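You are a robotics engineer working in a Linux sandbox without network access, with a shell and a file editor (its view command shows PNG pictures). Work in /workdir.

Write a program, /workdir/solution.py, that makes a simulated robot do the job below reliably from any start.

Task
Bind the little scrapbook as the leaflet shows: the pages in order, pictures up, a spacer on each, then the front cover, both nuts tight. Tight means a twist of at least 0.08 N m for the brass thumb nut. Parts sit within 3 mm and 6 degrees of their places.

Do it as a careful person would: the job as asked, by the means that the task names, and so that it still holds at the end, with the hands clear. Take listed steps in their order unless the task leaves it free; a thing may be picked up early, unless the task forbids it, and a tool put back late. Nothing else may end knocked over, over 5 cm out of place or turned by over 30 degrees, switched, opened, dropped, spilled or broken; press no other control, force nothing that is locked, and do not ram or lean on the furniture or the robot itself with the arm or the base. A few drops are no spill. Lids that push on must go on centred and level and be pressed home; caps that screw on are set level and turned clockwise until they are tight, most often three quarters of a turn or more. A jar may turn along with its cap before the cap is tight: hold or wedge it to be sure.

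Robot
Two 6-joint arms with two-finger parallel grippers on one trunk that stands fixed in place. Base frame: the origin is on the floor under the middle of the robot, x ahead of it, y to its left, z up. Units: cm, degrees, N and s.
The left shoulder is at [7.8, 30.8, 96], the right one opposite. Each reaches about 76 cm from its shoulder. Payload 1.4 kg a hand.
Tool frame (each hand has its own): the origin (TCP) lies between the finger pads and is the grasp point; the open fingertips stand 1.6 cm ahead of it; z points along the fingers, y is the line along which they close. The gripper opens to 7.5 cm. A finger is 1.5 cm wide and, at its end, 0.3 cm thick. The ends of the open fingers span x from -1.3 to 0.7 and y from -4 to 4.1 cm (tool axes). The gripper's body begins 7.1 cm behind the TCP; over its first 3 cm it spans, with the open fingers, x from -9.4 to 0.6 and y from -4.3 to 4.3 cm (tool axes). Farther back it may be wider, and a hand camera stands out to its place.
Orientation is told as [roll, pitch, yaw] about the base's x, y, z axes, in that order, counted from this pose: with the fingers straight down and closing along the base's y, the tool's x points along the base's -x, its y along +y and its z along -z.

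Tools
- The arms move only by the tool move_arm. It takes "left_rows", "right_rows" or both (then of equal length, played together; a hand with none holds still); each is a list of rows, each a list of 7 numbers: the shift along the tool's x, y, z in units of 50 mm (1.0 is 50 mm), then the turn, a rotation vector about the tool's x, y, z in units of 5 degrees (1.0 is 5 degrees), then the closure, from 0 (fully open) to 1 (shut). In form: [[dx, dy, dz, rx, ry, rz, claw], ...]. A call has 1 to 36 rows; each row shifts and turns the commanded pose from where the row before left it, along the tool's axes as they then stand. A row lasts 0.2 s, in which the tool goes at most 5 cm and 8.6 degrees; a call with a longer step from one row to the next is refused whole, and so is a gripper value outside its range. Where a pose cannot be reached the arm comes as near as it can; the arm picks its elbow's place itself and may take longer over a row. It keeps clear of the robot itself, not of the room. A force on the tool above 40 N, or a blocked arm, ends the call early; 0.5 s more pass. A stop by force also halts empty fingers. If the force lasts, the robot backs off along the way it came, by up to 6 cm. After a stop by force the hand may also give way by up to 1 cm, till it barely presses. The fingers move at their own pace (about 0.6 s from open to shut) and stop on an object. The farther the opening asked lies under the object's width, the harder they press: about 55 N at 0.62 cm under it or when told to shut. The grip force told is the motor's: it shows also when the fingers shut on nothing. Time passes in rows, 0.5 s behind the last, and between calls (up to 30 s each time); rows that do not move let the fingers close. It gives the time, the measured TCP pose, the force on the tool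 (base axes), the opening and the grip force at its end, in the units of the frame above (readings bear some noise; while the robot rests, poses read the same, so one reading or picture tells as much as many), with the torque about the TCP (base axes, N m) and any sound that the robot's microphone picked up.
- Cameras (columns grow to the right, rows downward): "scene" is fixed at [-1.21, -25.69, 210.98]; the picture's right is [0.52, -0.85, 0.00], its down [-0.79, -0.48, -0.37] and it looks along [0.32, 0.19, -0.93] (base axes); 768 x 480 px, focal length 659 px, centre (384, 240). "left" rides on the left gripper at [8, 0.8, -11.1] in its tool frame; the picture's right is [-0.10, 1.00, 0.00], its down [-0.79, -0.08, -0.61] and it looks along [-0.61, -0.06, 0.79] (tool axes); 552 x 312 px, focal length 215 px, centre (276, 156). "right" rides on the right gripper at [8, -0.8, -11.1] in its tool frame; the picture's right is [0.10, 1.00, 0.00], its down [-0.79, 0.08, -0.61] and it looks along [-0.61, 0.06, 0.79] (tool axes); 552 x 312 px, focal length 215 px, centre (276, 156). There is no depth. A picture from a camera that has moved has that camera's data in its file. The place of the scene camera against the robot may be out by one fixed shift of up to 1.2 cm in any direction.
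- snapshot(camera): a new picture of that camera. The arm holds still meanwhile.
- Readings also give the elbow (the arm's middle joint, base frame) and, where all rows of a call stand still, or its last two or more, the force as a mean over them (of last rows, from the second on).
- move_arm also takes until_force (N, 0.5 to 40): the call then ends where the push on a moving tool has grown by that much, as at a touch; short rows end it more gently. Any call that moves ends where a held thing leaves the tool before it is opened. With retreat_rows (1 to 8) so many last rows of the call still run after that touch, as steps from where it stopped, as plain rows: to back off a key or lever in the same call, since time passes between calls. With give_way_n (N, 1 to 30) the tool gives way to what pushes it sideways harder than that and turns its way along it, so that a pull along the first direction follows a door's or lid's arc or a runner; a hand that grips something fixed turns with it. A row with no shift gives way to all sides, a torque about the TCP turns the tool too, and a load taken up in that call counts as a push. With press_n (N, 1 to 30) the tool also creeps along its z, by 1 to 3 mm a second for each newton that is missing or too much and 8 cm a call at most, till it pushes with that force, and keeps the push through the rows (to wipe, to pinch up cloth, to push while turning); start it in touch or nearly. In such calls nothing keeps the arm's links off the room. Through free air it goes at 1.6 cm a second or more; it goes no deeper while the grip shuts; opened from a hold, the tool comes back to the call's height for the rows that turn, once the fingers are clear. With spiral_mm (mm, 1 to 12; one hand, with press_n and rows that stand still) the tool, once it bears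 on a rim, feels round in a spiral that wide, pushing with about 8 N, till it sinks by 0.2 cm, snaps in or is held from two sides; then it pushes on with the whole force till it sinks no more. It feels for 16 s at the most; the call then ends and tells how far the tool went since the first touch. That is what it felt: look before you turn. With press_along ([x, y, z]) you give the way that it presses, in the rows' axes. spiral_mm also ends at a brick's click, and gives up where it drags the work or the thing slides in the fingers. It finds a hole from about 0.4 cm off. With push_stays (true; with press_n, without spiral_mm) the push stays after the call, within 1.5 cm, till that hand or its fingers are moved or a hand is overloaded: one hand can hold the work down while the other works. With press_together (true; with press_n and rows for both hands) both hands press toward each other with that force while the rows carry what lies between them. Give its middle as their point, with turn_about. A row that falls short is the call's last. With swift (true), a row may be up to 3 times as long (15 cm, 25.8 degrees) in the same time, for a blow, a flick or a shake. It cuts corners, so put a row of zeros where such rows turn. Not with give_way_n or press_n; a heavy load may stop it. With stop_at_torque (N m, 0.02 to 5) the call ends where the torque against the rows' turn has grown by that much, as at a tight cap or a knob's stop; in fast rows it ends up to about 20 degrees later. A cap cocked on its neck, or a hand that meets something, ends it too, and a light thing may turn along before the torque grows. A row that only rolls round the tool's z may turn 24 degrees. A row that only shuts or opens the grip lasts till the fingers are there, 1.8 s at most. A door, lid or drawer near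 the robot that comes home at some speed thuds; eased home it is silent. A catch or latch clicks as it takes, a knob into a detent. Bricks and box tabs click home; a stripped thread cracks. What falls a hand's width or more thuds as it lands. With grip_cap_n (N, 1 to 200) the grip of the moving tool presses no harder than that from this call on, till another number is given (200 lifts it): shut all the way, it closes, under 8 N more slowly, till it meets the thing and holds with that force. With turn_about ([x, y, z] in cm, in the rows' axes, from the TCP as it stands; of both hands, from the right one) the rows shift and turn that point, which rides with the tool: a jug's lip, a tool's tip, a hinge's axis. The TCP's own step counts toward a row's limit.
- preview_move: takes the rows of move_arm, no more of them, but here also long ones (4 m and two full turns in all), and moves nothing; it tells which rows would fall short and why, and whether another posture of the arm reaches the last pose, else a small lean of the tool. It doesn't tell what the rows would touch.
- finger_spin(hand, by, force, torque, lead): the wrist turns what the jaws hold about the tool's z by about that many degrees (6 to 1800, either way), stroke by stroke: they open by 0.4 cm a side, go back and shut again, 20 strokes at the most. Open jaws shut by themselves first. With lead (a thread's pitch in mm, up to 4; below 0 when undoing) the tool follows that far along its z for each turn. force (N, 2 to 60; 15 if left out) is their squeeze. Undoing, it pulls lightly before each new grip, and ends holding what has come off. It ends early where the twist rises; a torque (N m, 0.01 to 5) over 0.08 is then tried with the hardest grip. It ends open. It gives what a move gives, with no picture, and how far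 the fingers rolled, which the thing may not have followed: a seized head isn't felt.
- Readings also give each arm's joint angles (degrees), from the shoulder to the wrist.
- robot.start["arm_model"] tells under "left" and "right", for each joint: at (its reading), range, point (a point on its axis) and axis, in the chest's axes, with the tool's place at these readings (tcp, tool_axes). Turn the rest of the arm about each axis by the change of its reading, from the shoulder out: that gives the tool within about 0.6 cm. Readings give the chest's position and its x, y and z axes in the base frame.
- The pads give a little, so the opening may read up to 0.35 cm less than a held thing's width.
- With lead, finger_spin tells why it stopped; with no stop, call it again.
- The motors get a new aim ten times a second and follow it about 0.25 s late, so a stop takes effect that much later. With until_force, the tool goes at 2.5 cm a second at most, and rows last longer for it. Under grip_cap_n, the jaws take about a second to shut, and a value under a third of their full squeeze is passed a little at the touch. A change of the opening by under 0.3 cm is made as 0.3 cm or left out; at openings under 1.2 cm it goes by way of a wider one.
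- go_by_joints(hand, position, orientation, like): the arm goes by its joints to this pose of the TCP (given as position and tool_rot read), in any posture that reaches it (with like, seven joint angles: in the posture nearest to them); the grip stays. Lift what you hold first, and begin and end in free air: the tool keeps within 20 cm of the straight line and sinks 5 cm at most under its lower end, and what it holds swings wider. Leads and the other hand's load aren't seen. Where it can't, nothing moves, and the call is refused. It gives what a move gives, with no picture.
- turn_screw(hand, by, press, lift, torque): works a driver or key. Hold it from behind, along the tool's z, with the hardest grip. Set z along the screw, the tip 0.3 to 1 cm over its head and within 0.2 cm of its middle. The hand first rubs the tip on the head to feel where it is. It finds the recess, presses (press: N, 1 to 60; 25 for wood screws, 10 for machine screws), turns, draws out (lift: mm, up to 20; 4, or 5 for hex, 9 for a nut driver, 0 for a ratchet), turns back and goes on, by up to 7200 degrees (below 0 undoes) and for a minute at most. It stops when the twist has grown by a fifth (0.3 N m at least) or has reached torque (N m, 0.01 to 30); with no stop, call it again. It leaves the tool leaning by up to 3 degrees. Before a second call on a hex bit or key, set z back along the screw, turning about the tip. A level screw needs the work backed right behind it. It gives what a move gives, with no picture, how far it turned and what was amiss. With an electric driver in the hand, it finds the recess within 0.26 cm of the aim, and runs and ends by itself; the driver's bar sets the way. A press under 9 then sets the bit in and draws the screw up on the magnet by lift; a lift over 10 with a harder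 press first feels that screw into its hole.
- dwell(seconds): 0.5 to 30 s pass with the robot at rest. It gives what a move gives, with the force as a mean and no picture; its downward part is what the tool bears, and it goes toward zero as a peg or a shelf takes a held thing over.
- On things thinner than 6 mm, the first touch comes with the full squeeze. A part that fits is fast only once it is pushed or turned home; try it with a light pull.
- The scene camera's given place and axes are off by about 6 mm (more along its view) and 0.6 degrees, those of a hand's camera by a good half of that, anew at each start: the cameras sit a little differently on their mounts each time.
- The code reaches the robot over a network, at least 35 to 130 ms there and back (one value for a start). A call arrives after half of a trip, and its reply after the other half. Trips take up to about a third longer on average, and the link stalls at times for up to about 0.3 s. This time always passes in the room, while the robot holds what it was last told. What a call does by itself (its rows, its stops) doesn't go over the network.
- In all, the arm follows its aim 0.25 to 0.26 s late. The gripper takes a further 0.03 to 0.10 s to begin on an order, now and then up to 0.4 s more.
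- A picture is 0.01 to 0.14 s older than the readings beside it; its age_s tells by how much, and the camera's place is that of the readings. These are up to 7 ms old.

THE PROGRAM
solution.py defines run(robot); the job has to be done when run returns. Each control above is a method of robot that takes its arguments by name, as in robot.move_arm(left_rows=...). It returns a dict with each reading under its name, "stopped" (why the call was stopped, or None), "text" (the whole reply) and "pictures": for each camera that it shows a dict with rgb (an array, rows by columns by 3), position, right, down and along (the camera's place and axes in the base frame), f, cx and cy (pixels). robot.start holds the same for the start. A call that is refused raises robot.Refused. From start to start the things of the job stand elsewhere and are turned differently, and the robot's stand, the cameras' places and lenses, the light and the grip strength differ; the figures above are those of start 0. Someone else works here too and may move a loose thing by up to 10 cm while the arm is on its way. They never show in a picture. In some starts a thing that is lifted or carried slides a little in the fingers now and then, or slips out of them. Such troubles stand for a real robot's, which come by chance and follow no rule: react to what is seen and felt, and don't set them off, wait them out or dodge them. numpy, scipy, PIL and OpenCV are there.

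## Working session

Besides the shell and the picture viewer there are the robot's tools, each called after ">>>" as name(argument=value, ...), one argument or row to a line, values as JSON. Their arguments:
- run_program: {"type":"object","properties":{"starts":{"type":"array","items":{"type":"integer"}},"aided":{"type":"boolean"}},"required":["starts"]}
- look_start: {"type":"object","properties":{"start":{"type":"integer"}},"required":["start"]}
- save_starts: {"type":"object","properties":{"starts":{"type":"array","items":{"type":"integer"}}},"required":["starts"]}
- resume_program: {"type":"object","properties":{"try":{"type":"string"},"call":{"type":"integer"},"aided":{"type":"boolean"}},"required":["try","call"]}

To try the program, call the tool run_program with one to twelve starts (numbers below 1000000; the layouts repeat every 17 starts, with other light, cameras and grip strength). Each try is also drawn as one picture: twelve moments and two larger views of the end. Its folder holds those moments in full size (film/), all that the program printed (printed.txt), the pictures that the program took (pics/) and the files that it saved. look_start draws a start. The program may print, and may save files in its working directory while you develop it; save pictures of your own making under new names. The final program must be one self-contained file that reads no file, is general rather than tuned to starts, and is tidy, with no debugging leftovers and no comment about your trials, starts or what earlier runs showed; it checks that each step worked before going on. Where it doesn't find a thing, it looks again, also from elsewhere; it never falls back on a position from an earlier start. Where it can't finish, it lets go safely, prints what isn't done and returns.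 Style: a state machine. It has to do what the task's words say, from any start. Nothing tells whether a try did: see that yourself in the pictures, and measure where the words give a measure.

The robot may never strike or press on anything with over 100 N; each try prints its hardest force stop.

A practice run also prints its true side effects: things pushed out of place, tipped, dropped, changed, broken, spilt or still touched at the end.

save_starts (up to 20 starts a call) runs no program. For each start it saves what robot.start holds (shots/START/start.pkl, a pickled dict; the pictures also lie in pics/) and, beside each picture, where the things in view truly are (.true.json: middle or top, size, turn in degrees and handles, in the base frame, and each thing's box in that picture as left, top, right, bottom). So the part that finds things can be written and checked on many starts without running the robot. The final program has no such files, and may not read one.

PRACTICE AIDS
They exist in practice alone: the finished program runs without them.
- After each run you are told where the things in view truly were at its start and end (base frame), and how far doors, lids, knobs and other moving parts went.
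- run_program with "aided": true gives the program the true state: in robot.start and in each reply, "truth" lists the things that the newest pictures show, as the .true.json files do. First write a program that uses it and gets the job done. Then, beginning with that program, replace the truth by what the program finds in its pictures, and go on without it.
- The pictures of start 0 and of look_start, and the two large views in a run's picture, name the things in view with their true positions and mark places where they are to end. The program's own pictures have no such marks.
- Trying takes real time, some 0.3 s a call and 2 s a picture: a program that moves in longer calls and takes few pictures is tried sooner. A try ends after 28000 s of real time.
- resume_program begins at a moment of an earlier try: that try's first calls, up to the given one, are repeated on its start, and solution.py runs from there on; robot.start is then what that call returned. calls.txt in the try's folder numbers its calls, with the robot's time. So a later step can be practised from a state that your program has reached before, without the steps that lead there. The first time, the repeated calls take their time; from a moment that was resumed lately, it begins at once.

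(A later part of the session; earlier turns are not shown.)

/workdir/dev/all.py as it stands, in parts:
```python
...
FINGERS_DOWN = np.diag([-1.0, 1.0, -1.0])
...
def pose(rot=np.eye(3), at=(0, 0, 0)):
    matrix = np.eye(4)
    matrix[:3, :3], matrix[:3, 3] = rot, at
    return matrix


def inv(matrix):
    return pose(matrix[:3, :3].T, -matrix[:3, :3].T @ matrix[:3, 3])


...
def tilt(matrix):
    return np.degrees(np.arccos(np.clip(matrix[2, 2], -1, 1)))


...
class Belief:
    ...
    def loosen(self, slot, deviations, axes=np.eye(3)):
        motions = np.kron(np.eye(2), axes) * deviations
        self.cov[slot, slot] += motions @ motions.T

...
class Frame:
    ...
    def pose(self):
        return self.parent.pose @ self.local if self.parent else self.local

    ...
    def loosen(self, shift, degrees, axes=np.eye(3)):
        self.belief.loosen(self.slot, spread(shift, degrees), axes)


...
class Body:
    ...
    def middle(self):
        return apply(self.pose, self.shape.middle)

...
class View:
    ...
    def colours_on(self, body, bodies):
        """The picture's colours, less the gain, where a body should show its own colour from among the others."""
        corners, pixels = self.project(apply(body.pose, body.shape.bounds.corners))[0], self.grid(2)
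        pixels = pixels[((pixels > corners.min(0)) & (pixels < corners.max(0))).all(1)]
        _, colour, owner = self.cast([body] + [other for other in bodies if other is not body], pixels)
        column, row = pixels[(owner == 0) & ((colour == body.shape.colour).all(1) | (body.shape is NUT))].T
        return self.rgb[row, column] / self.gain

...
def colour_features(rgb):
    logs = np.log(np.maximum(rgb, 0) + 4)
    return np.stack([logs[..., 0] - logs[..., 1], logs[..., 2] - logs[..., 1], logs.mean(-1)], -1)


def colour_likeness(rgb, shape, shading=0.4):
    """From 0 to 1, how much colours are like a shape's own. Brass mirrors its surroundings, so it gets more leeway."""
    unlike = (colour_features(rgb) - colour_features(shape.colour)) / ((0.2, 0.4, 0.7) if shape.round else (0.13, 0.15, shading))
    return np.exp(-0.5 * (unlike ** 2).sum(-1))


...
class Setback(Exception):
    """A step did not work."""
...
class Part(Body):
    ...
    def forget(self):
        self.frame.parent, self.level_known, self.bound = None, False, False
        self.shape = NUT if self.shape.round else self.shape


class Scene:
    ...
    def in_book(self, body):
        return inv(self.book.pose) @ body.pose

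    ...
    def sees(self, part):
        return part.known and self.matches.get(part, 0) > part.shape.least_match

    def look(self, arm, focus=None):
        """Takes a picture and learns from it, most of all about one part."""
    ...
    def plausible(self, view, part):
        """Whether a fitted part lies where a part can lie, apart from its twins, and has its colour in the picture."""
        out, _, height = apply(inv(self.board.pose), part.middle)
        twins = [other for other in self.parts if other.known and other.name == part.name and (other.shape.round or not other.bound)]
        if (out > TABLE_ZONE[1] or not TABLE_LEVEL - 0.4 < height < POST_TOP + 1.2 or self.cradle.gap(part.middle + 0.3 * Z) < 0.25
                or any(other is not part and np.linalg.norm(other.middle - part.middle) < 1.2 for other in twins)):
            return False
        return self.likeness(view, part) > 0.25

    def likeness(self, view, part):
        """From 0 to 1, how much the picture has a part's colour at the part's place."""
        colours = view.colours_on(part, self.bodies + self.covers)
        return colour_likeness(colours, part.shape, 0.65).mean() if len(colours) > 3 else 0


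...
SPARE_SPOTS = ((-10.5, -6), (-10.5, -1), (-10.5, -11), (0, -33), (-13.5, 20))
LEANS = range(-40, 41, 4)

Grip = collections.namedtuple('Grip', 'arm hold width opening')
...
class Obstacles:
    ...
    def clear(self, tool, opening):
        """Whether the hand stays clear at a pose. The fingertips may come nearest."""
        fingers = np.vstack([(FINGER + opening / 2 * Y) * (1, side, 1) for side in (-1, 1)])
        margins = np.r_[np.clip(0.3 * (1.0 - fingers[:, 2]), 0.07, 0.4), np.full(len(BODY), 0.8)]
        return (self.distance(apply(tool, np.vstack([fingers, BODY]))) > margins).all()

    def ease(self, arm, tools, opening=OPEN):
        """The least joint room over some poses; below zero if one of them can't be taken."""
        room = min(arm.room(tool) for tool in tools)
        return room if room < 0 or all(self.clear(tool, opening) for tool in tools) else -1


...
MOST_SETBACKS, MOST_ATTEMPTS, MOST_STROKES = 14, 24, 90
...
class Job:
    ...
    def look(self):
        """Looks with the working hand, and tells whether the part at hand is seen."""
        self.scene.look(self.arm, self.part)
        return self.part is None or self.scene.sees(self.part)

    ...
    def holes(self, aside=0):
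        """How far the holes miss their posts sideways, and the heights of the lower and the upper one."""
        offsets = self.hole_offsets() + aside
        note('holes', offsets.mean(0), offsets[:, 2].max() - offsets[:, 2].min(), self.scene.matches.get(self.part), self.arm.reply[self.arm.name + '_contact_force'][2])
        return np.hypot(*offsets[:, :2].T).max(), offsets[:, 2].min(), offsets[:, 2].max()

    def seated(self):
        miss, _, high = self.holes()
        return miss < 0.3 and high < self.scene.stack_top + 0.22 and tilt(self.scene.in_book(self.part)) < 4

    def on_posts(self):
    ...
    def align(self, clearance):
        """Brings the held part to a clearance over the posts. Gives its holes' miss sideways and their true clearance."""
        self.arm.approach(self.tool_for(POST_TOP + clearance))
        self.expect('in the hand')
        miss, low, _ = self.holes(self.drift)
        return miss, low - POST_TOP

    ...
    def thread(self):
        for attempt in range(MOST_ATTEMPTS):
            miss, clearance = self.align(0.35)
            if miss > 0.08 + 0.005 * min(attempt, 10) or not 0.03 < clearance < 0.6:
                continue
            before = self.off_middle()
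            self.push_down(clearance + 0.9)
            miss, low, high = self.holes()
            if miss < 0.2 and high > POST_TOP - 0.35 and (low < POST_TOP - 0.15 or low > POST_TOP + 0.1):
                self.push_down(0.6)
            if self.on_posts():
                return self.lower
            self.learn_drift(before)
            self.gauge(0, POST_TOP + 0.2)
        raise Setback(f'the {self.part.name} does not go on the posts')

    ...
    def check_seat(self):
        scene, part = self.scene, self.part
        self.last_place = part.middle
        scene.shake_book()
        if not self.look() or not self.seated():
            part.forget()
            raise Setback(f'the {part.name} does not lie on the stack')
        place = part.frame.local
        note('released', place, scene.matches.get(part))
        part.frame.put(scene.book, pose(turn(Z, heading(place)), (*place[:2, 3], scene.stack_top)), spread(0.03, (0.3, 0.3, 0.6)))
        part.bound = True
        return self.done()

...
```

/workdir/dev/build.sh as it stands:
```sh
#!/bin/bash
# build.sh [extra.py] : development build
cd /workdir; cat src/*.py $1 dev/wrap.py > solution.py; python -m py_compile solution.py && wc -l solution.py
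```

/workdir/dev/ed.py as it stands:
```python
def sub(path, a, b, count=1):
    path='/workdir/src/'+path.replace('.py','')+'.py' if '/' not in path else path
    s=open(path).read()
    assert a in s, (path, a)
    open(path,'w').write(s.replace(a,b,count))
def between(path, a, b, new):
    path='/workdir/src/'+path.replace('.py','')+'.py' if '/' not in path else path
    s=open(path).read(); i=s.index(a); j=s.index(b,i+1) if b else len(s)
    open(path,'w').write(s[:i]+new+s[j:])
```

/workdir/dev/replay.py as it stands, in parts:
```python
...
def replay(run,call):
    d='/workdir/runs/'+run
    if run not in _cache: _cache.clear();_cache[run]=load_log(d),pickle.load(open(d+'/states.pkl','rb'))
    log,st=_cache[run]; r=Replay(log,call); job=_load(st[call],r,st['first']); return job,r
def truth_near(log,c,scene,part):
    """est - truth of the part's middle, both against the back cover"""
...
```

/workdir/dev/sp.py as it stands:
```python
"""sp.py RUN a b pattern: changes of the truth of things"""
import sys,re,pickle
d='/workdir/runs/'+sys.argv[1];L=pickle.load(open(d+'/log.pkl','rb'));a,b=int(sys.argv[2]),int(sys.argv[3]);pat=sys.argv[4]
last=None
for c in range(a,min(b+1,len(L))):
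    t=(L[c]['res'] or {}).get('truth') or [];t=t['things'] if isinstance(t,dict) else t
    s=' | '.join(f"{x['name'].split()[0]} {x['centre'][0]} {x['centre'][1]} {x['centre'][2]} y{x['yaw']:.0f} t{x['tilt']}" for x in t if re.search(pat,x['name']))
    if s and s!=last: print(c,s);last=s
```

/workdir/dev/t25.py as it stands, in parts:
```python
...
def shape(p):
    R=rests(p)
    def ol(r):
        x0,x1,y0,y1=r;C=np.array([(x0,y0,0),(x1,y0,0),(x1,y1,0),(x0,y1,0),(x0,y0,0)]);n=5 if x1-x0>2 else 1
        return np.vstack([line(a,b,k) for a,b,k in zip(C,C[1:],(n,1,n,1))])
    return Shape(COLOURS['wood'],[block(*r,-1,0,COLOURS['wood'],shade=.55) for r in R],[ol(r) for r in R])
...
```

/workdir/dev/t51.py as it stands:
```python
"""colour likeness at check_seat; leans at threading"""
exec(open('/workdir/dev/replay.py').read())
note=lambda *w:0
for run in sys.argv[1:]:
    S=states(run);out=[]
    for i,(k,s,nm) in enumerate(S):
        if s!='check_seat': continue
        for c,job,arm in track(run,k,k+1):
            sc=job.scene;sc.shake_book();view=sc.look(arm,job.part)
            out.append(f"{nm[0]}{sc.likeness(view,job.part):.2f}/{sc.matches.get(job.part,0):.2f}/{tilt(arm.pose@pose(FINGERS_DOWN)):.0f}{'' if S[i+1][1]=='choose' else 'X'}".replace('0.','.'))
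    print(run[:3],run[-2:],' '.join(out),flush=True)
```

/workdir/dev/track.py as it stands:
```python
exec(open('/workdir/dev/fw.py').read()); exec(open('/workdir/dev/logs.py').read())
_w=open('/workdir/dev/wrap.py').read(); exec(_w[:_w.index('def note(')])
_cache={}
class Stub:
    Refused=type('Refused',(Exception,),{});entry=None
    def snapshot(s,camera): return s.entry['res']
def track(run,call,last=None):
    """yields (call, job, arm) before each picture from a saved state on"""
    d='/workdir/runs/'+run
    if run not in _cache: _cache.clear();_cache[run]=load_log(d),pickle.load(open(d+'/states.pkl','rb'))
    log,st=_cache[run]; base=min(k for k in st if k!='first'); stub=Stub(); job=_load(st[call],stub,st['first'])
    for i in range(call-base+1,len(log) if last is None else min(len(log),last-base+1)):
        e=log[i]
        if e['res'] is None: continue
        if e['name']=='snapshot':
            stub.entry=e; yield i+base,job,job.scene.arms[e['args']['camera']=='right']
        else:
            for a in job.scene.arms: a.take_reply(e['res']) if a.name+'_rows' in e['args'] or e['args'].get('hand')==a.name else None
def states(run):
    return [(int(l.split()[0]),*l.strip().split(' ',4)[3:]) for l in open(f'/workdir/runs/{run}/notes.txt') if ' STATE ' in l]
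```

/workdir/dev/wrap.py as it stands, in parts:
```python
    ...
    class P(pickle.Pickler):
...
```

View /workdir/v/a.png

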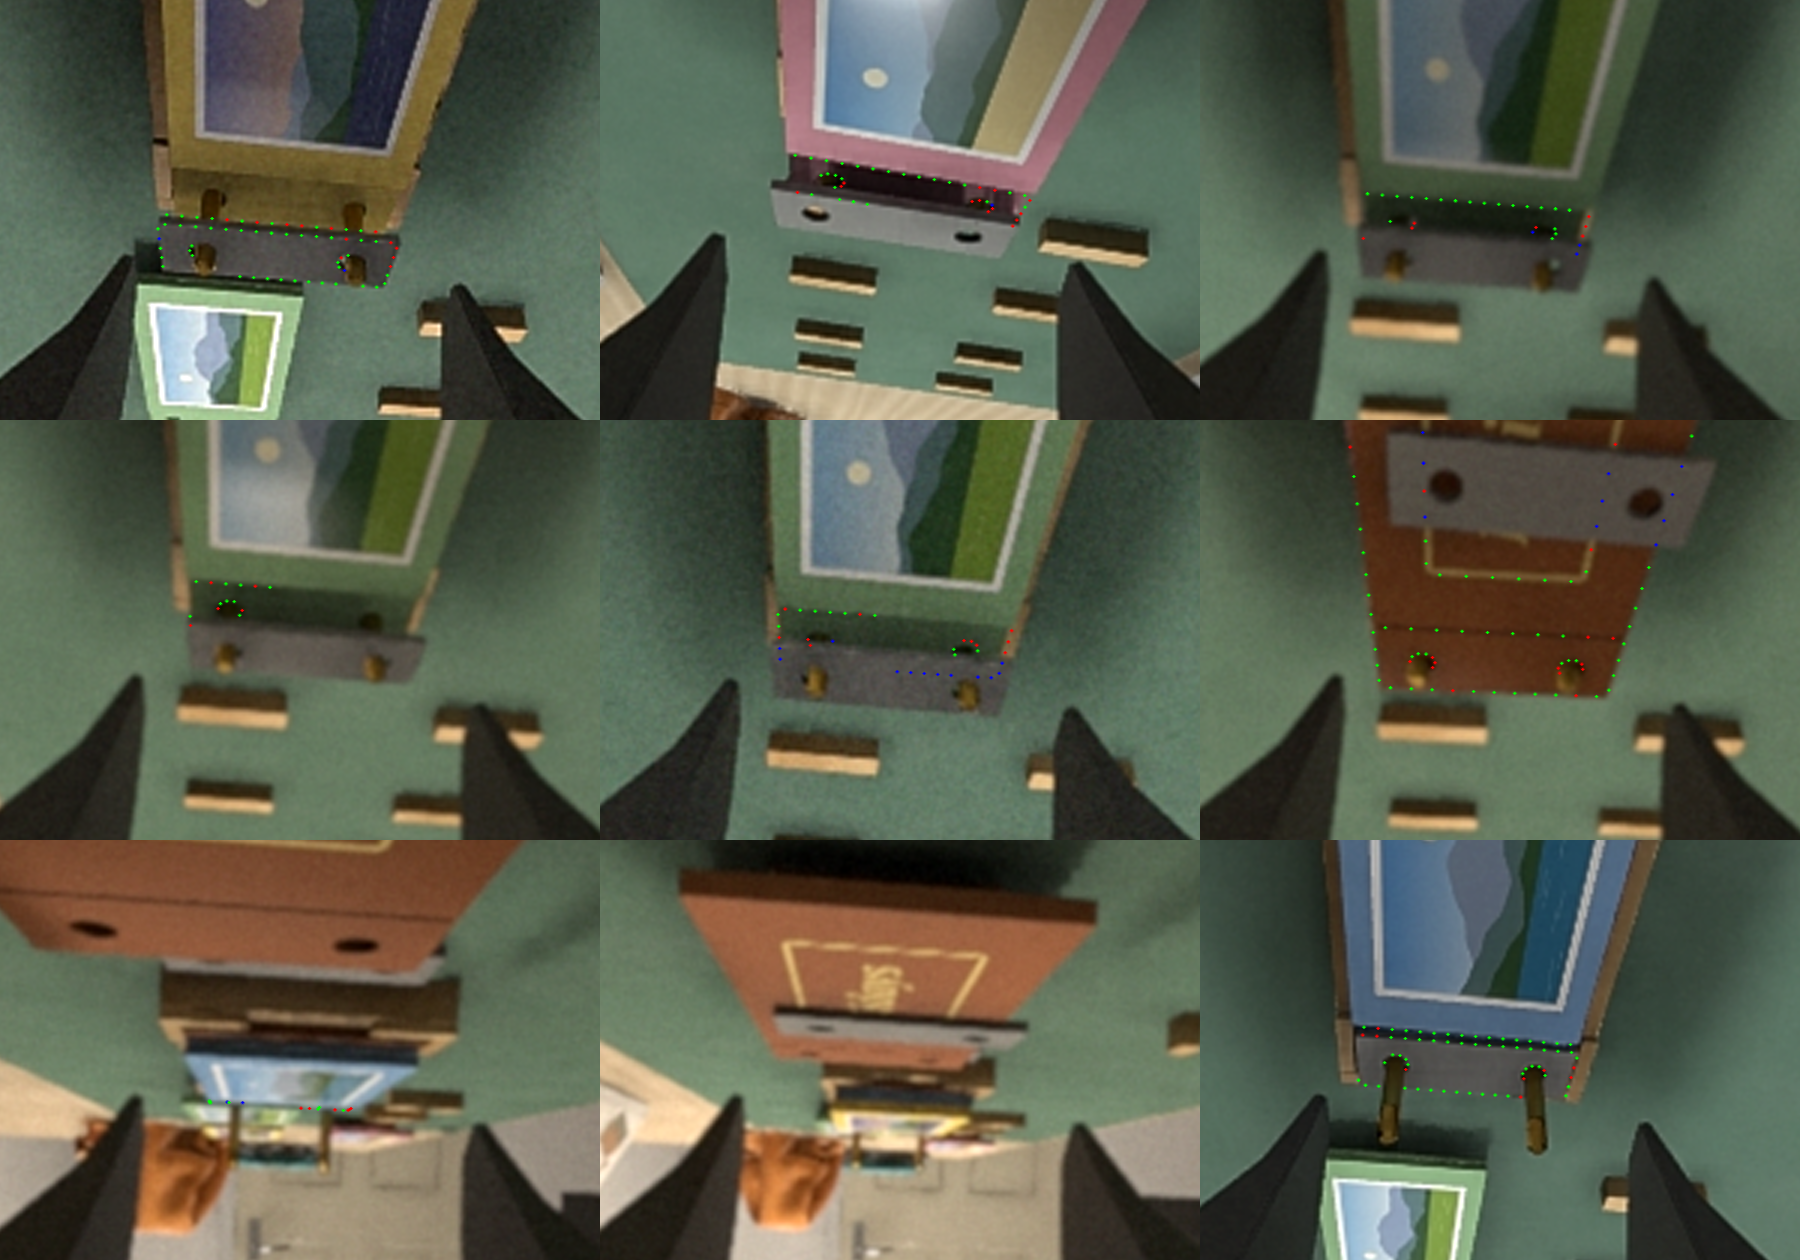

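```bash
cd /workdir; python3 - <<'EOF'
exec(open('/workdir/dev/ed.py').read())
sub('f_scene','''        return self.likeness(view, part) > 0.25

    def likeness(self, view, part):
        """From 0 to 1, how much the picture has a part's colour at the part's place."""
        colours = view.colours_on(part, self.bodies + self.covers)
        return colour_likeness(colours, part.shape, 0.65).mean() if len(colours) > 3 else 0
''','''        return self.coloured(view, part, 0.25)

    def coloured(self, view, part, least):
        """Whether the picture has a part's colour at its place. The flat parts' edges are alike, but their hues are not."""
        colours = view.colours_on(part, self.bodies + self.covers)
        if len(colours) < (4 if part.shape.round else 16) or colour_likeness(colours, part.shape, 0.65).mean() < least:
            return False
        hue = np.median(colour_features(colours), axis=0)[:2]
        nearest = min(self.parts[:-2], key=lambda flat: np.linalg.norm(colour_features(flat.shape.colour)[:2] - hue))
        return part.shape.round or nearest.name == part.name
''')
sub('h_job','''        if not self.look() or not self.seated():
            part.forget()
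            raise Setback(f'the {part.name} does not lie on the stack')
''','''        view = scene.look(self.arm, part)
        if not (scene.sees(part) and scene.coloured(view, part, 0.05) and self.seated()):
            part.forget()
            raise Setback(f'the {part.name} does not lie on the stack')
''')
sub('h_job','''        miss, _, high = self.holes()
        return miss < 0.3 and high < self.scene.stack_top + 0.22 and tilt(self.scene.in_book(self.part)) < 4
''','''        miss, low, high = self.holes()
        top = self.scene.stack_top
        return miss < 0.3 and top - 0.35 < low and high < top + 0.22 and tilt(self.scene.in_book(self.part)) < 4
''')
sub('h_job','''        for attempt in range(MOST_ATTEMPTS):
            miss, clearance = self.align(0.35)
''','''        planned = self.part.frame.local
        for attempt in range(MOST_ATTEMPTS):
            if tilt(inv(planned) @ self.part.frame.local) > 6:
                return self.carry
            miss, clearance = self.align(0.35)
''')
sub('g_plan','''        return room if room < 0 or all(self.clear(tool, opening) for tool in tools) else -1
''','''        upright = all(tilt(tool @ pose(FINGERS_DOWN)) < MOST_LEAN for tool in tools)
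        return room if room < 0 or upright and all(self.clear(tool, opening) for tool in tools) else -1
''')
sub('g_plan','''LEANS = range(-40, 41, 4)
''','''LEANS, MOST_LEAN = range(-40, 41, 4), 48
''')
EOF
sed -i 's/sc.likeness(view,job.part):.2f}/int(sc.coloured(view,job.part,.05))}:{sc.in_book(job.part)[2,3]-sc.stack_top:.2f}/; s#/{tilt(arm.pose@pose(FINGERS_DOWN)):.0f}##; s#/{sc.matches.get(job.part,0):.2f}##' dev/t51.py
export OMP_NUM_THREADS=1 OPENBLAS_NUM_THREADS=1; grep -E "^0(26|29|3)" /tmp/rl | xargs -P2 -n 4 python3 dev/t51.py 2>&1 | cut -c1-200
```

```text
026 25 b1:.03 s1:-.03 y1:.01 s0:-.00X s1:.02 g1:.00 s1:.02 p1:.03 s1:.02 f1:-.01
029 22 b1:.00 s1:.02 y1:.02 s1:-.15 g1:.02 s1:.02 p1:.05 s1:.00 f1:.07
029 23 b1:.01 s1:.05 y1:.01 s1:.04 g1:.03 s1:.06 p1:.61X p1:-.30X p1:-.26 s1:-.01X s1:-.13 f1:-.09
026 30 b1:.05 s1:.03 y1:.03 s1:-.02 g1:-.00 s1:-.01 p1:.04 s1:-.01 f1:.04
029 29 b1:-.01 s1:-.00 y1:-.03 s1:-.02 g1:-.03 s1:.02 p1:.67X p1:-.27 s0:-.22X s1:-.26 f1:.24
029 32 b1:.00 s1:.04 y1:.00 s1:.01 g1:.02 s1:.03 p1:.02 s1:.07 f1:.03
026 32 b1:.03X b1:-.00X b1:-.00X b1:-.34X b1:.00X b1:-.00X
030 26 b1:.01 s1:.06 y1:.02 s1:.02 g1:.01 s0:-.13 p1:.71X p1:.03 s1:-.01 f1:-.03
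026 34 b1:.00 s1:-.02 y1:-.00 s1:.84X s1:.02 g1:.03 s0:-.05 p1:.05 s1:.03 f1:.12
030 28 b1:.01 s1:.01 y1:.03 s1:-.03 g1:.04 s1:.01 p1:.73X p1:.08 s1:.08 f1:.19
031 24 b1:.04 s1:.02 y1:.02 s1:-.00 g1:.03 s1:-.01 p1:.06 s1:.03 f1:-.01
030 34 b1:.01 s1:-.04 y1:.01 s1:-.00 g1:.04 s1:.05 p1:-.01 s1:-.01 f1:.16
031 27 b1:.01 s1:-.03 y1:-.01 s1:-.02 g1:-.00 s1:.02 p1:.72X p1:.03 s1:.02 f1:-.03
030 38 b1:.04 s1:-.04 y1:.03 s1:.06 g1:.03 s1:.01 p1:.09 s1:.03 f1:.01
031 34 b1:.00 s1:-.04 y1:.00 s1:-.03 g1:.03 s1:.01 p1:.65X p1:.01 s1:.04 f1:.13
031 35 b1:-.21 s1:.01 y1:.01 s1:.02 g1:-.01 s1:.03 p1:.04 s1:.00 f1:.10
031 31 b1:-.00 s0:-.05 y1:.01 s0:-.01 g1:.03 s0:-.32 p1:.03 s1:.02 f1:.08
031 33 b1:.03 s1:.02 y1:.02 s1:.05 g1:.01 s1:.03 p1:.03 s1:.02 f1:.10
```

```bash
cd /workdir; python3 - <<'EOF'
exec(open('/workdir/dev/ed.py').read())
sub('h_job','''        miss, low, high = self.holes()
        top = self.scene.stack_top
        return miss < 0.3 and top - 0.35 < low and high < top + 0.22 and tilt(self.scene.in_book(self.part)) < 4
''','''        miss, _, high = self.holes()
        return miss < 0.3 and high < self.scene.stack_top + 0.25 and tilt(self.scene.in_book(self.part)) < 4
''')
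EOF
cat > dev/t53.py <<'EOF'
"""heights in lower, by truth"""
exec(open('/workdir/dev/replay.py').read())
note=lambda *w:0
for run in sys.argv[1:]:
    S=states(run)
    for i,(k,s,nm) in enumerate(S):
        if s!='lower': continue
        out=[];last=S[i+1][0]+1
        for c,job,arm in track(run,k,last):
            if job.scene.stack_top<1.5 or job.scene.stack_top>2.2: break
            sc=job.scene;log=_cache[run][0];p0=sc.in_book(job.part)
            job.part.loosen(.02,2)
            if c<last: sc.look(arm,job.part)
            r=truth_near(log,c,sc,job.part);P=sc.in_book(job.part)
            t=[x for x in log[c]['res']['truth'] if nm.split()[0] in x['name'] and x['centre'][2]>76]
            t=max(t,key=lambda x:x['centre'][2]) if t else None
            out.append(f"{c}: est {P[:3,3]} f{log[c-1]['res'][arm.name+'_contact_force'][2]:.0f} true {t and (round(t['centre'][2]-75.4-job.part.shape.middle[2],2),t['tilt'])}" if c<last else f"after {t and (round(t['centre'][2]-75.4-job.part.shape.middle[2],2),t['tilt'])}")
        if out: print(run[:3],run[-2:],nm[:4],f'{sc.stack_top:.1f}',' '.join(out),flush=True)
EOF
export OMP_NUM_THREADS=1 OPENBLAS_NUM_THREADS=1; grep -E "^0(3)" /tmp/rl | xargs -P2 -n 5 python3 dev/t53.py 2>&1 | cut -c1-200
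```

```text
030 26 spac 1.6 208: est [0.07 0.09 2.56] f4 true (np.float64(2.55), 1) after (np.float64(2.55), 0)
031 27 spac 1.6 192: est [-0.07  0.02  2.12] f1 true (np.float64(2.15), 0) after (np.float64(1.65), 0)
030 26 pink 1.9 236: est [0.09 0.02 2.72] f4 true (np.float64(2.75), 3) after (np.float64(2.25), 4)
031 27 pink 1.9 220: est [0.07 0.08 2.6 ] f4 true (np.float64(2.65), 1) after (np.float64(2.35), 4)
031 27 pink 1.9 after (np.float64(1.95), 0)
030 26 pink 1.9 262: est [ 0.05 -0.01  2.58] f3 true (np.float64(2.25), 4) after (np.float64(1.95), 0)
030 26 spac 2.1 after (np.float64(2.15), 0)
031 27 spac 2.1 280: est [-0.04  0.08  2.62] f3 true (np.float64(2.65), 0) after (np.float64(2.15), 0)
031 31 spac 1.6 242: est [0.09 0.18 2.52] f7 true (np.float64(2.55), 1) after (np.float64(2.55), 6)
030 28 spac 1.6 189: est [ 0.01 -0.02  2.56] f4 true (np.float64(2.55), 2) after (np.float64(1.65), 0)
030 28 pink 1.9 after (np.float64(2.25), 4)
031 31 pink 1.9 290: est [-0.02  0.02  2.14] f1 true (np.float64(2.15), 1) after (np.float64(1.95), 0)
031 31 spac 2.1 320: est [0.09 0.14 2.52] f3 true (np.float64(2.55), 2) after (np.float64(2.15), 0)
030 28 pink 1.9 344: est [0.16 0.02 2.55] f5 true (np.float64(2.55), 2) after (np.float64(1.95), 0)
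030 28 spac 2.1 after (np.float64(2.15), 0)
031 33 spac 1.6 214: est [0.05 0.04 2.43] f0 true (np.float64(2.45), 3) after (np.float64(1.65), 0)
030 34 spac 1.6 253: est [ 0.06 -0.02  2.1 ] f2 true (np.float64(2.05), 1) after (np.float64(1.65), 0)
030 34 pink 1.9 after (np.float64(1.95), 0)
030 34 spac 2.1 after (np.float64(2.15), 0)
031 33 pink 1.9 258: est [0.07 0.02 2.8 ] f6 true (np.float64(3.35), 9) after (np.float64(1.95), 0)
031 33 spac 2.1 289: est [0.04 0.13 2.76] f6 true (np.float64(2.75), 3) after (np.float64(2.15), 0)
030 38 spac 1.6 203: est [-0.06 -0.05  2.68] f2 true (np.float64(2.65), 3) after (np.float64(1.65), 0)
030 38 pink 1.9 after (np.float64(1.95), 0)
030 38 spac 2.1 after (np.float64(2.15), 0)
031 34 spac 1.6 210: est [0.08 0.05 2.32] f0 true (np.float64(2.35), 2) after (np.float64(1.65), 0)
031 34 pink 1.9 238: est [0.02 0.09 2.61] f3 true (np.float64(2.65), 1) after (np.float64(2.35), 4)
031 34 pink 1.9 258: est [0.06 0.03 2.44] f2 true (np.float64(2.15), 3) after (np.float64(1.95), 0)
031 24 spac 1.6 236: est [0.02 0.02 2.56] f4 true (np.float64(2.55), 0) after (np.float64(1.65), 0)
031 34 spac 2.1 292: est [0.06 0.03 2.64] f5 true (np.float64(2.55), 2) after (np.float64(2.15), 0)
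031 24 pink 1.9 264: est [0.   0.08 2.55] f2 true (np.float64(2.55), 3) after (np.float64(1.95), 0)
031 24 spac 2.1 300: est [0.03 0.07 2.5 ] f2 true (np.float64(2.55), 3) after (np.float64(2.15), 0)
031 35 spac 1.6 219: est [0.01 0.11 2.36] f1 true (np.float64(2.35), 3) after (np.float64(1.65), 0)
031 35 pink 1.9 255: est [ 0.1  -0.02  2.79] f6 true (np.float64(3.15), 7) after (np.float64(1.95), 0)
031 35 spac 2.1 283: est [-0.01  0.11  2.62] f2 true (np.float64(2.65), 3) after (np.float64(2.15), 0)
```

```bash
cd /workdir
echo > dev/x.py; dev/build.sh dev/x.py; python3 -c "import ast;ast.parse(open('solution.py').read())"
```

```text
2087 solution.py
```

>>> run_program(
  starts=[200031,200036,200037,200042,200047,200046],
  aided=true,
)

```text
start 200031: the program ran to its end; ended at 677 s after 446 calls; force stops 0; side effects: none; picture: runs/032_start200031/film.png
truly, at the start (base frame, cm): blue scrapbook page middle [42.0, 10.0, 75.7], turned -90.0 degrees; grey spacer strip middle [41.5, -18.5, 75.5], turned -90.0 degrees; yellow scrapbook page middle [51.2, 24.5, 75.7], turned -90.0 degrees; grey spacer strip middle [41.5, -24.0, 75.5], turned -90.0 degrees; green scrapbook page middle [51.2, 10.0, 75.7], turned -90.0 degrees; grey spacer strip middle [41.5, -29.5, 75.5], turned -90.0 degrees; pink scrapbook page middle [42.0, 24.5, 75.7], turned -90.0 degrees; grey spacer strip middle [41.5, -35.0, 75.5], turned -90.0 degrees; scrapbook front middle [51.2, -21.6, 75.6], turned -90.0 degrees; brass thumb nut middle [49.8, -34.8, 74.9], turned 103.0 degrees; brass thumb nut middle [49.5, -39.1, 74.9], turned 71.0 degrees; green craft board middle [47.0, -5.0, 74.6], turned -90.0 degrees; scrapbook back middle [49.5, -5.1, 77.1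], turned -90.0 degrees
truly, at the end (base frame, cm): blue scrapbook page middle [41.5, -8.0, 74.7], turned -91.0 degrees; grey spacer strip middle [41.7, -3.4, 74.7], turned -90.0 degrees; yellow scrapbook page middle [41.3, -8.3, 75.2], turned -89.0 degrees; grey spacer strip middle [41.3, -11.2, 75.6], turned 63.0 degrees; green scrapbook page middle [51.2, 10.0, 75.7], turned -90.0 degrees; grey spacer strip middle [41.5, -29.5, 75.5], turned -90.0 degrees; pink scrapbook page middle [42.0, 24.5, 75.7], turned -90.0 degrees; grey spacer strip middle [41.5, -35.0, 75.5], turned -90.0 degrees; scrapbook front middle [51.2, -21.5, 75.6], turned -90.0 degrees; brass thumb nut middle [49.8, -34.8, 74.9], turned 103.0 degrees; brass thumb nut middle [49.5, -39.1, 74.9], turned 71.0 degrees; orange t-shirt middle [61.1, 53.7, 77.3], its own corners (two of the hem, then the upper outer ends) [[53.8, 53.7, 73.6], [61.0, 55.1, 73.6], [66.4, 44.4, 73.6], [56.2, 62.1, 73.6]], the middle of its top edge [69.0, 52.7, 74.2], 19% lying open; green craft board middle [47.0, -5.0, 74.6], turned -90.0 degrees; scrapbook back middle [49.5, -5.1, 77.1], turned -90.0 degrees
Giving up: there is no place for the spacer.
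Not done: spacer, green page, spacer, pink page, spacer, front cover, nut, nut, retightening, squaring
real 1392 sim 677.1 calls 447 todo 10 setbacks 16

start 200036: the program ran to its end; ended at 1233 s after 703 calls; force stops 0; side effects: none; picture: runs/032_start200036/film.png
truly, at the start (base frame, cm): blue scrapbook page middle [42.0, 5.0, 75.7], turned -90.0 degrees; grey spacer strip middle [41.5, -23.5, 75.5], turned -90.0 degrees; yellow scrapbook page middle [51.2, 19.5, 75.7], turned -90.0 degrees; grey spacer strip middle [41.5, -29.0, 75.5], turned -90.0 degrees; green scrapbook page middle [51.2, 5.0, 75.7], turned -90.0 degrees; grey spacer strip middle [41.5, -34.5, 75.5], turned -90.0 degrees; pink scrapbook page middle [42.0, 19.5, 75.7], turned -90.0 degrees; grey spacer strip middle [41.5, -40.0, 75.5], turned -90.0 degrees; scrapbook front middle [51.2, -26.6, 75.6], turned -90.0 degrees; brass thumb nut middle [49.3, -35.9, 74.9], turned 92.0 degrees; brass thumb nut middle [49.5, -45.9, 74.9], turned -95.0 degrees; green craft board middle [47.0, -10.0, 74.6], turned -90.0 degrees; scrapbook back middle [49.5, -10.1, 77.1], turned -90.0 degrees
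truly, at the end (base frame, cm): blue scrapbook page middle [49.4, -10.1, 76.0], turned -90.0 degrees; grey spacer strip middle [49.4, -5.4, 76.1], turned -90.0 degrees; yellow scrapbook page middle [49.5, -10.0, 76.5], turned -89.0 degrees; grey spacer strip middle [49.4, -5.3, 76.6], turned -89.0 degrees; green scrapbook page middle [49.5, -10.0, 77.1], turned -89.0 degrees; grey spacer strip middle [49.4, -5.3, 77.1], turned 91.0 degrees; pink scrapbook page middle [49.5, -10.1, 77.6], turned -89.0 degrees; grey spacer strip middle [49.4, -5.4, 77.7], turned 91.0 degrees; scrapbook front middle [49.5, -10.1, 78.0], turned -90.0 degrees; brass thumb nut middle [51.3, -5.3, 78.8], turned 176.0 degrees; brass thumb nut middle [47.7, -5.3, 78.8], turned -6.0 degrees; green craft board middle [47.0, -10.0, 74.6], turned -90.0 degrees; orange t-shirt middle [61.1, 48.7, 77.3], its own corners (two of the hem, then the upper outer ends) [[53.8, 48.7, 73.6], [61.0, 50.1, 73.6], [66.4, 39.4, 73.6], [56.2, 57.1, 73.6]], the middle of its top edge [69.0, 47.7, 74.2], 19% lying open; scrapbook back middle [49.5, -10.1, 77.1], turned -90.0 degrees
The scrapbook is bound.
real 1962 sim 1233.5 calls 704 todo 0 setbacks 5

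start 200037: the program ran to its end; ended at 1518 s after 915 calls; force stops 0; side effects: none; picture: runs/032_start200037/film.png
truly, at the start (base frame, cm): blue scrapbook page middle [47.0, 5.0, 75.7], turned -90.0 degrees; grey spacer strip middle [46.5, -23.5, 75.5], turned -90.0 degrees; yellow scrapbook page middle [56.2, 19.5, 75.7], turned -90.0 degrees; grey spacer strip middle [46.5, -29.0, 75.5], turned -90.0 degrees; green scrapbook page middle [56.2, 5.0, 75.7], turned -90.0 degrees; grey spacer strip middle [46.5, -34.5, 75.5], turned -90.0 degrees; pink scrapbook page middle [47.0, 19.5, 75.7], turned -90.0 degrees; grey spacer strip middle [46.5, -40.0, 75.5], turned -90.0 degrees; scrapbook front middle [56.2, -26.6, 75.6], turned -90.0 degrees; brass thumb nut middle [56.2, -37.5, 74.9], turned -90.0 degrees; brass thumb nut middle [56.2, -42.5, 74.9], turned -90.0 degrees; green craft board middle [52.0, -10.0, 74.6], turned -90.0 degrees; scrapbook back middle [54.5, -10.1, 77.1], turned -90.0 degrees
truly, at the end (base frame, cm): blue scrapbook page middle [54.5, -10.0, 76.0], turned -91.0 degrees; grey spacer strip middle [54.6, -5.3, 76.1], turned -91.0 degrees; yellow scrapbook page middle [54.5, -9.9, 76.5], turned -90.0 degrees; grey spacer strip middle [54.5, -5.2, 76.6], turned 90.0 degrees; green scrapbook page middle [54.5, -9.9, 77.1], turned -90.0 degrees; grey spacer strip middle [54.5, -5.2, 77.1], turned -90.0 degrees; pink scrapbook page middle [54.5, -9.9, 77.6], turned -90.0 degrees; grey spacer strip middle [54.5, -5.3, 77.7], turned 90.0 degrees; scrapbook front middle [54.5, -10.1, 78.0], turned -90.0 degrees; brass thumb nut middle [56.3, -5.3, 78.8], turned -97.0 degrees; brass thumb nut middle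 [52.7, -5.3, 78.8], turned -28.0 degrees; green craft board middle [52.1, -10.0, 74.6], turned -90.0 degrees; scrapbook back middle [54.6, -10.0, 77.1], turned -89.0 degrees; orange t-shirt middle [66.1, 48.7, 77.3], its own corners (two of the hem, then the upper outer ends) [[58.8, 48.7, 73.6], [66.0, 50.1, 73.6], [71.4, 39.3, 73.6], [61.2, 57.1, 73.6]], the middle of its top edge [74.0, 47.7, 74.2], 19% lying open
The scrapbook is bound.
real 2774 sim 1517.9 calls 916 todo 0 setbacks 4

start 200042: the program ran to its end; ended at 930 s after 529 calls; force stops 0; side effects: none; picture: runs/032_start200042/film.png
truly, at the start (base frame, cm): blue scrapbook page middle [42.0, 10.0, 75.7], turned -90.0 degrees; grey spacer strip middle [41.5, -18.5, 75.5], turned -90.0 degrees; yellow scrapbook page middle [51.2, 24.5, 75.7], turned -90.0 degrees; grey spacer strip middle [41.5, -24.0, 75.5], turned -90.0 degrees; green scrapbook page middle [51.2, 10.0, 75.7], turned -90.0 degrees; grey spacer strip middle [41.5, -29.5, 75.5], turned -90.0 degrees; pink scrapbook page middle [42.0, 24.5, 75.7], turned -90.0 degrees; grey spacer strip middle [41.5, -35.0, 75.5], turned -90.0 degrees; scrapbook front middle [51.2, -21.6, 75.6], turned -90.0 degrees; brass thumb nut middle [50.0, -33.9, 74.9], turned 121.0 degrees; brass thumb nut middle [51.7, -42.6, 74.9], turned -71.0 degrees; green craft board middle [47.0, -5.0, 74.6], turned -90.0 degrees; scrapbook back middle [49.5, -5.1, 77.1], turned -90.0 degrees
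truly, at the end (base frame, cm): blue scrapbook page middle [49.5, -5.1, 76.0], turned -89.0 degrees; grey spacer strip middle [49.5, -0.4, 76.1], turned -90.0 degrees; yellow scrapbook page middle [49.4, -5.1, 76.5], turned -90.0 degrees; grey spacer strip middle [49.5, -0.3, 76.6], turned -91.0 degrees; green scrapbook page middle [49.5, -5.1, 77.0], turned -90.0 degrees; grey spacer strip middle [49.5, -0.4, 77.1], turned -90.0 degrees; pink scrapbook page middle [49.5, -5.0, 77.6], turned -90.0 degrees; grey spacer strip middle [49.4, -0.3, 77.7], turned -91.0 degrees; scrapbook front middle [49.4, -5.0, 78.0], turned -89.0 degrees; brass thumb nut middle [51.3, -0.3, 78.8], turned 180.0 degrees; brass thumb nut middle [47.7, -0.3, 78.8], turned 26.0 degrees; orange t-shirt middle [61.1, 53.7, 77.3], its own corners (two of the hem, then the upper outer ends) [[53.8, 53.7, 73.6], [61.0, 55.1, 73.6], [66.4, 44.4, 73.6], [56.2, 62.1, 73.6]], the middle of its top edge [69.0, 52.7, 74.2], 19% lying open; green craft board middle [47.0, -5.0, 74.6], turned -90.0 degrees; scrapbook back middle [49.5, -5.1, 77.1], turned -90.0 degrees
The scrapbook is bound.
real 1584 sim 929.7 calls 530 todo 0 setbacks 0

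start 200047: the program ran to its end; ended at 1320 s after 773 calls; force stops 0; side effects: none; picture: runs/032_start200047/film.png
truly, at the start (base frame, cm): blue scrapbook page middle [47.0, 5.0, 75.7], turned -90.0 degrees; grey spacer strip middle [46.5, -23.5, 75.5], turned -90.0 degrees; yellow scrapbook page middle [56.2, 19.5, 75.7], turned -90.0 degrees; grey spacer strip middle [46.5, -29.0, 75.5], turned -90.0 degrees; green scrapbook page middle [56.2, 5.0, 75.7], turned -90.0 degrees; grey spacer strip middle [46.5, -34.5, 75.5], turned -90.0 degrees; pink scrapbook page middle [47.0, 19.5, 75.7], turned -90.0 degrees; grey spacer strip middle [46.5, -40.0, 75.5], turned -90.0 degrees; scrapbook front middle [56.2, -26.6, 75.6], turned -90.0 degrees; brass thumb nut middle [56.2, -37.5, 74.9], turned -90.0 degrees; brass thumb nut middle [54.1, -49.1, 74.0], turned -31.0 degrees; green craft board middle [52.0, -10.0, 74.6], turned -90.0 degrees; scrapbook back middle [54.5, -10.1, 77.1], turned -90.0 degrees
truly, at the end (base frame, cm): blue scrapbook page middle [54.4, -10.0, 76.0], turned -90.0 degrees; grey spacer strip middle [54.4, -5.3, 76.1], turned -88.0 degrees; yellow scrapbook page middle [54.5, -10.0, 76.5], turned -90.0 degrees; grey spacer strip middle [54.5, -5.3, 76.6], turned 91.0 degrees; green scrapbook page middle [54.5, -10.0, 77.0], turned -89.0 degrees; grey spacer strip middle [54.4, -5.3, 77.1], turned -89.0 degrees; pink scrapbook page middle [54.5, -10.0, 77.6], turned -90.0 degrees; grey spacer strip middle [54.4, -5.3, 77.7], turned -88.0 degrees; scrapbook front middle [54.4, -10.1, 78.0], turned -89.0 degrees; brass thumb nut middle [56.3, -5.3, 78.8], turned -64.0 degrees; brass thumb nut middle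 [52.7, -5.3, 78.8], turned 161.0 degrees; green craft board middle [52.0, -10.0, 74.6], turned -90.0 degrees; scrapbook back middle [54.5, -10.1, 77.1], turned -90.0 degrees; orange t-shirt middle [66.1, 48.7, 77.3], its own corners (two of the hem, then the upper outer ends) [[58.8, 48.7, 73.6], [66.0, 50.1, 73.6], [71.4, 39.3, 73.6], [61.2, 57.1, 73.6]], the middle of its top edge [74.0, 47.7, 74.2], 19% lying open
The scrapbook is bound.
real 2379 sim 1319.8 calls 774 todo 0 setbacks 6

start 200046: the program ran to its end; ended at 1188 s after 673 calls; force stops 0; side effects: none; picture: runs/032_start200046/film.png
truly, at the start (base frame, cm): blue scrapbook page middle [42.0, 20.0, 75.7], turned -90.0 degrees; grey spacer strip middle [41.5, -8.5, 75.5], turned -90.0 degrees; yellow scrapbook page middle [51.2, 34.5, 75.7], turned -90.0 degrees; grey spacer strip middle [41.5, -14.0, 75.5], turned -90.0 degrees; green scrapbook page middle [51.2, 20.0, 75.7], turned -90.0 degrees; grey spacer strip middle [41.5, -19.5, 75.5], turned -90.0 degrees; pink scrapbook page middle [42.0, 34.5, 75.7], turned -90.0 degrees; grey spacer strip middle [41.5, -25.0, 75.5], turned -90.0 degrees; scrapbook front middle [51.2, -11.6, 75.6], turned -90.0 degrees; brass thumb nut middle [50.1, -23.7, 74.9], turned 142.0 degrees; brass thumb nut middle [50.4, -35.5, 74.0], turned 5.0 degrees; green craft board middle [47.0, 5.0, 74.6], turned -90.0 degrees; scrapbook back middle [49.5, 4.9, 77.1], turned -90.0 degrees; scrapbook leaflet middle [73.7, 9.4, 86.8], turned -89.0 degrees
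truly, at the end (base frame, cm): blue scrapbook page middle [49.6, 5.0, 76.0], turned -89.0 degrees; yellow scrapbook page middle [49.6, 5.0, 76.5], turned -90.0 degrees; green scrapbook page middle [49.6, 5.0, 77.0], turned -90.0 degrees; pink scrapbook page middle [49.6, 5.0, 77.6], turned -90.0 degrees; scrapbook front middle [49.5, 5.0, 78.0], turned -89.0 degrees; brass thumb nut middle [51.3, 9.7, 78.8], turned -171.0 degrees; brass thumb nut middle [47.7, 9.7, 78.8], turned 156.0 degrees; green craft board middle [47.0, 5.0, 74.6], turned -90.0 degrees; scrapbook back middle [49.5, 5.0, 77.1], turned -90.0 degrees; orange t-shirt middle [61.1, 63.7, 77.3], its own corners (two of the hem, then the upper outer ends) [[53.8, 63.7, 73.6], [61.0, 65.1, 73.6], [66.4, 54.4, 73.6], [56.2, 72.1, 73.6]], the middle of its top edge [69.0, 62.7, 74.2], 19% lying open
The scrapbook is bound.
real 1715 sim 1187.8 calls 674 todo 0 setbacks 4
```

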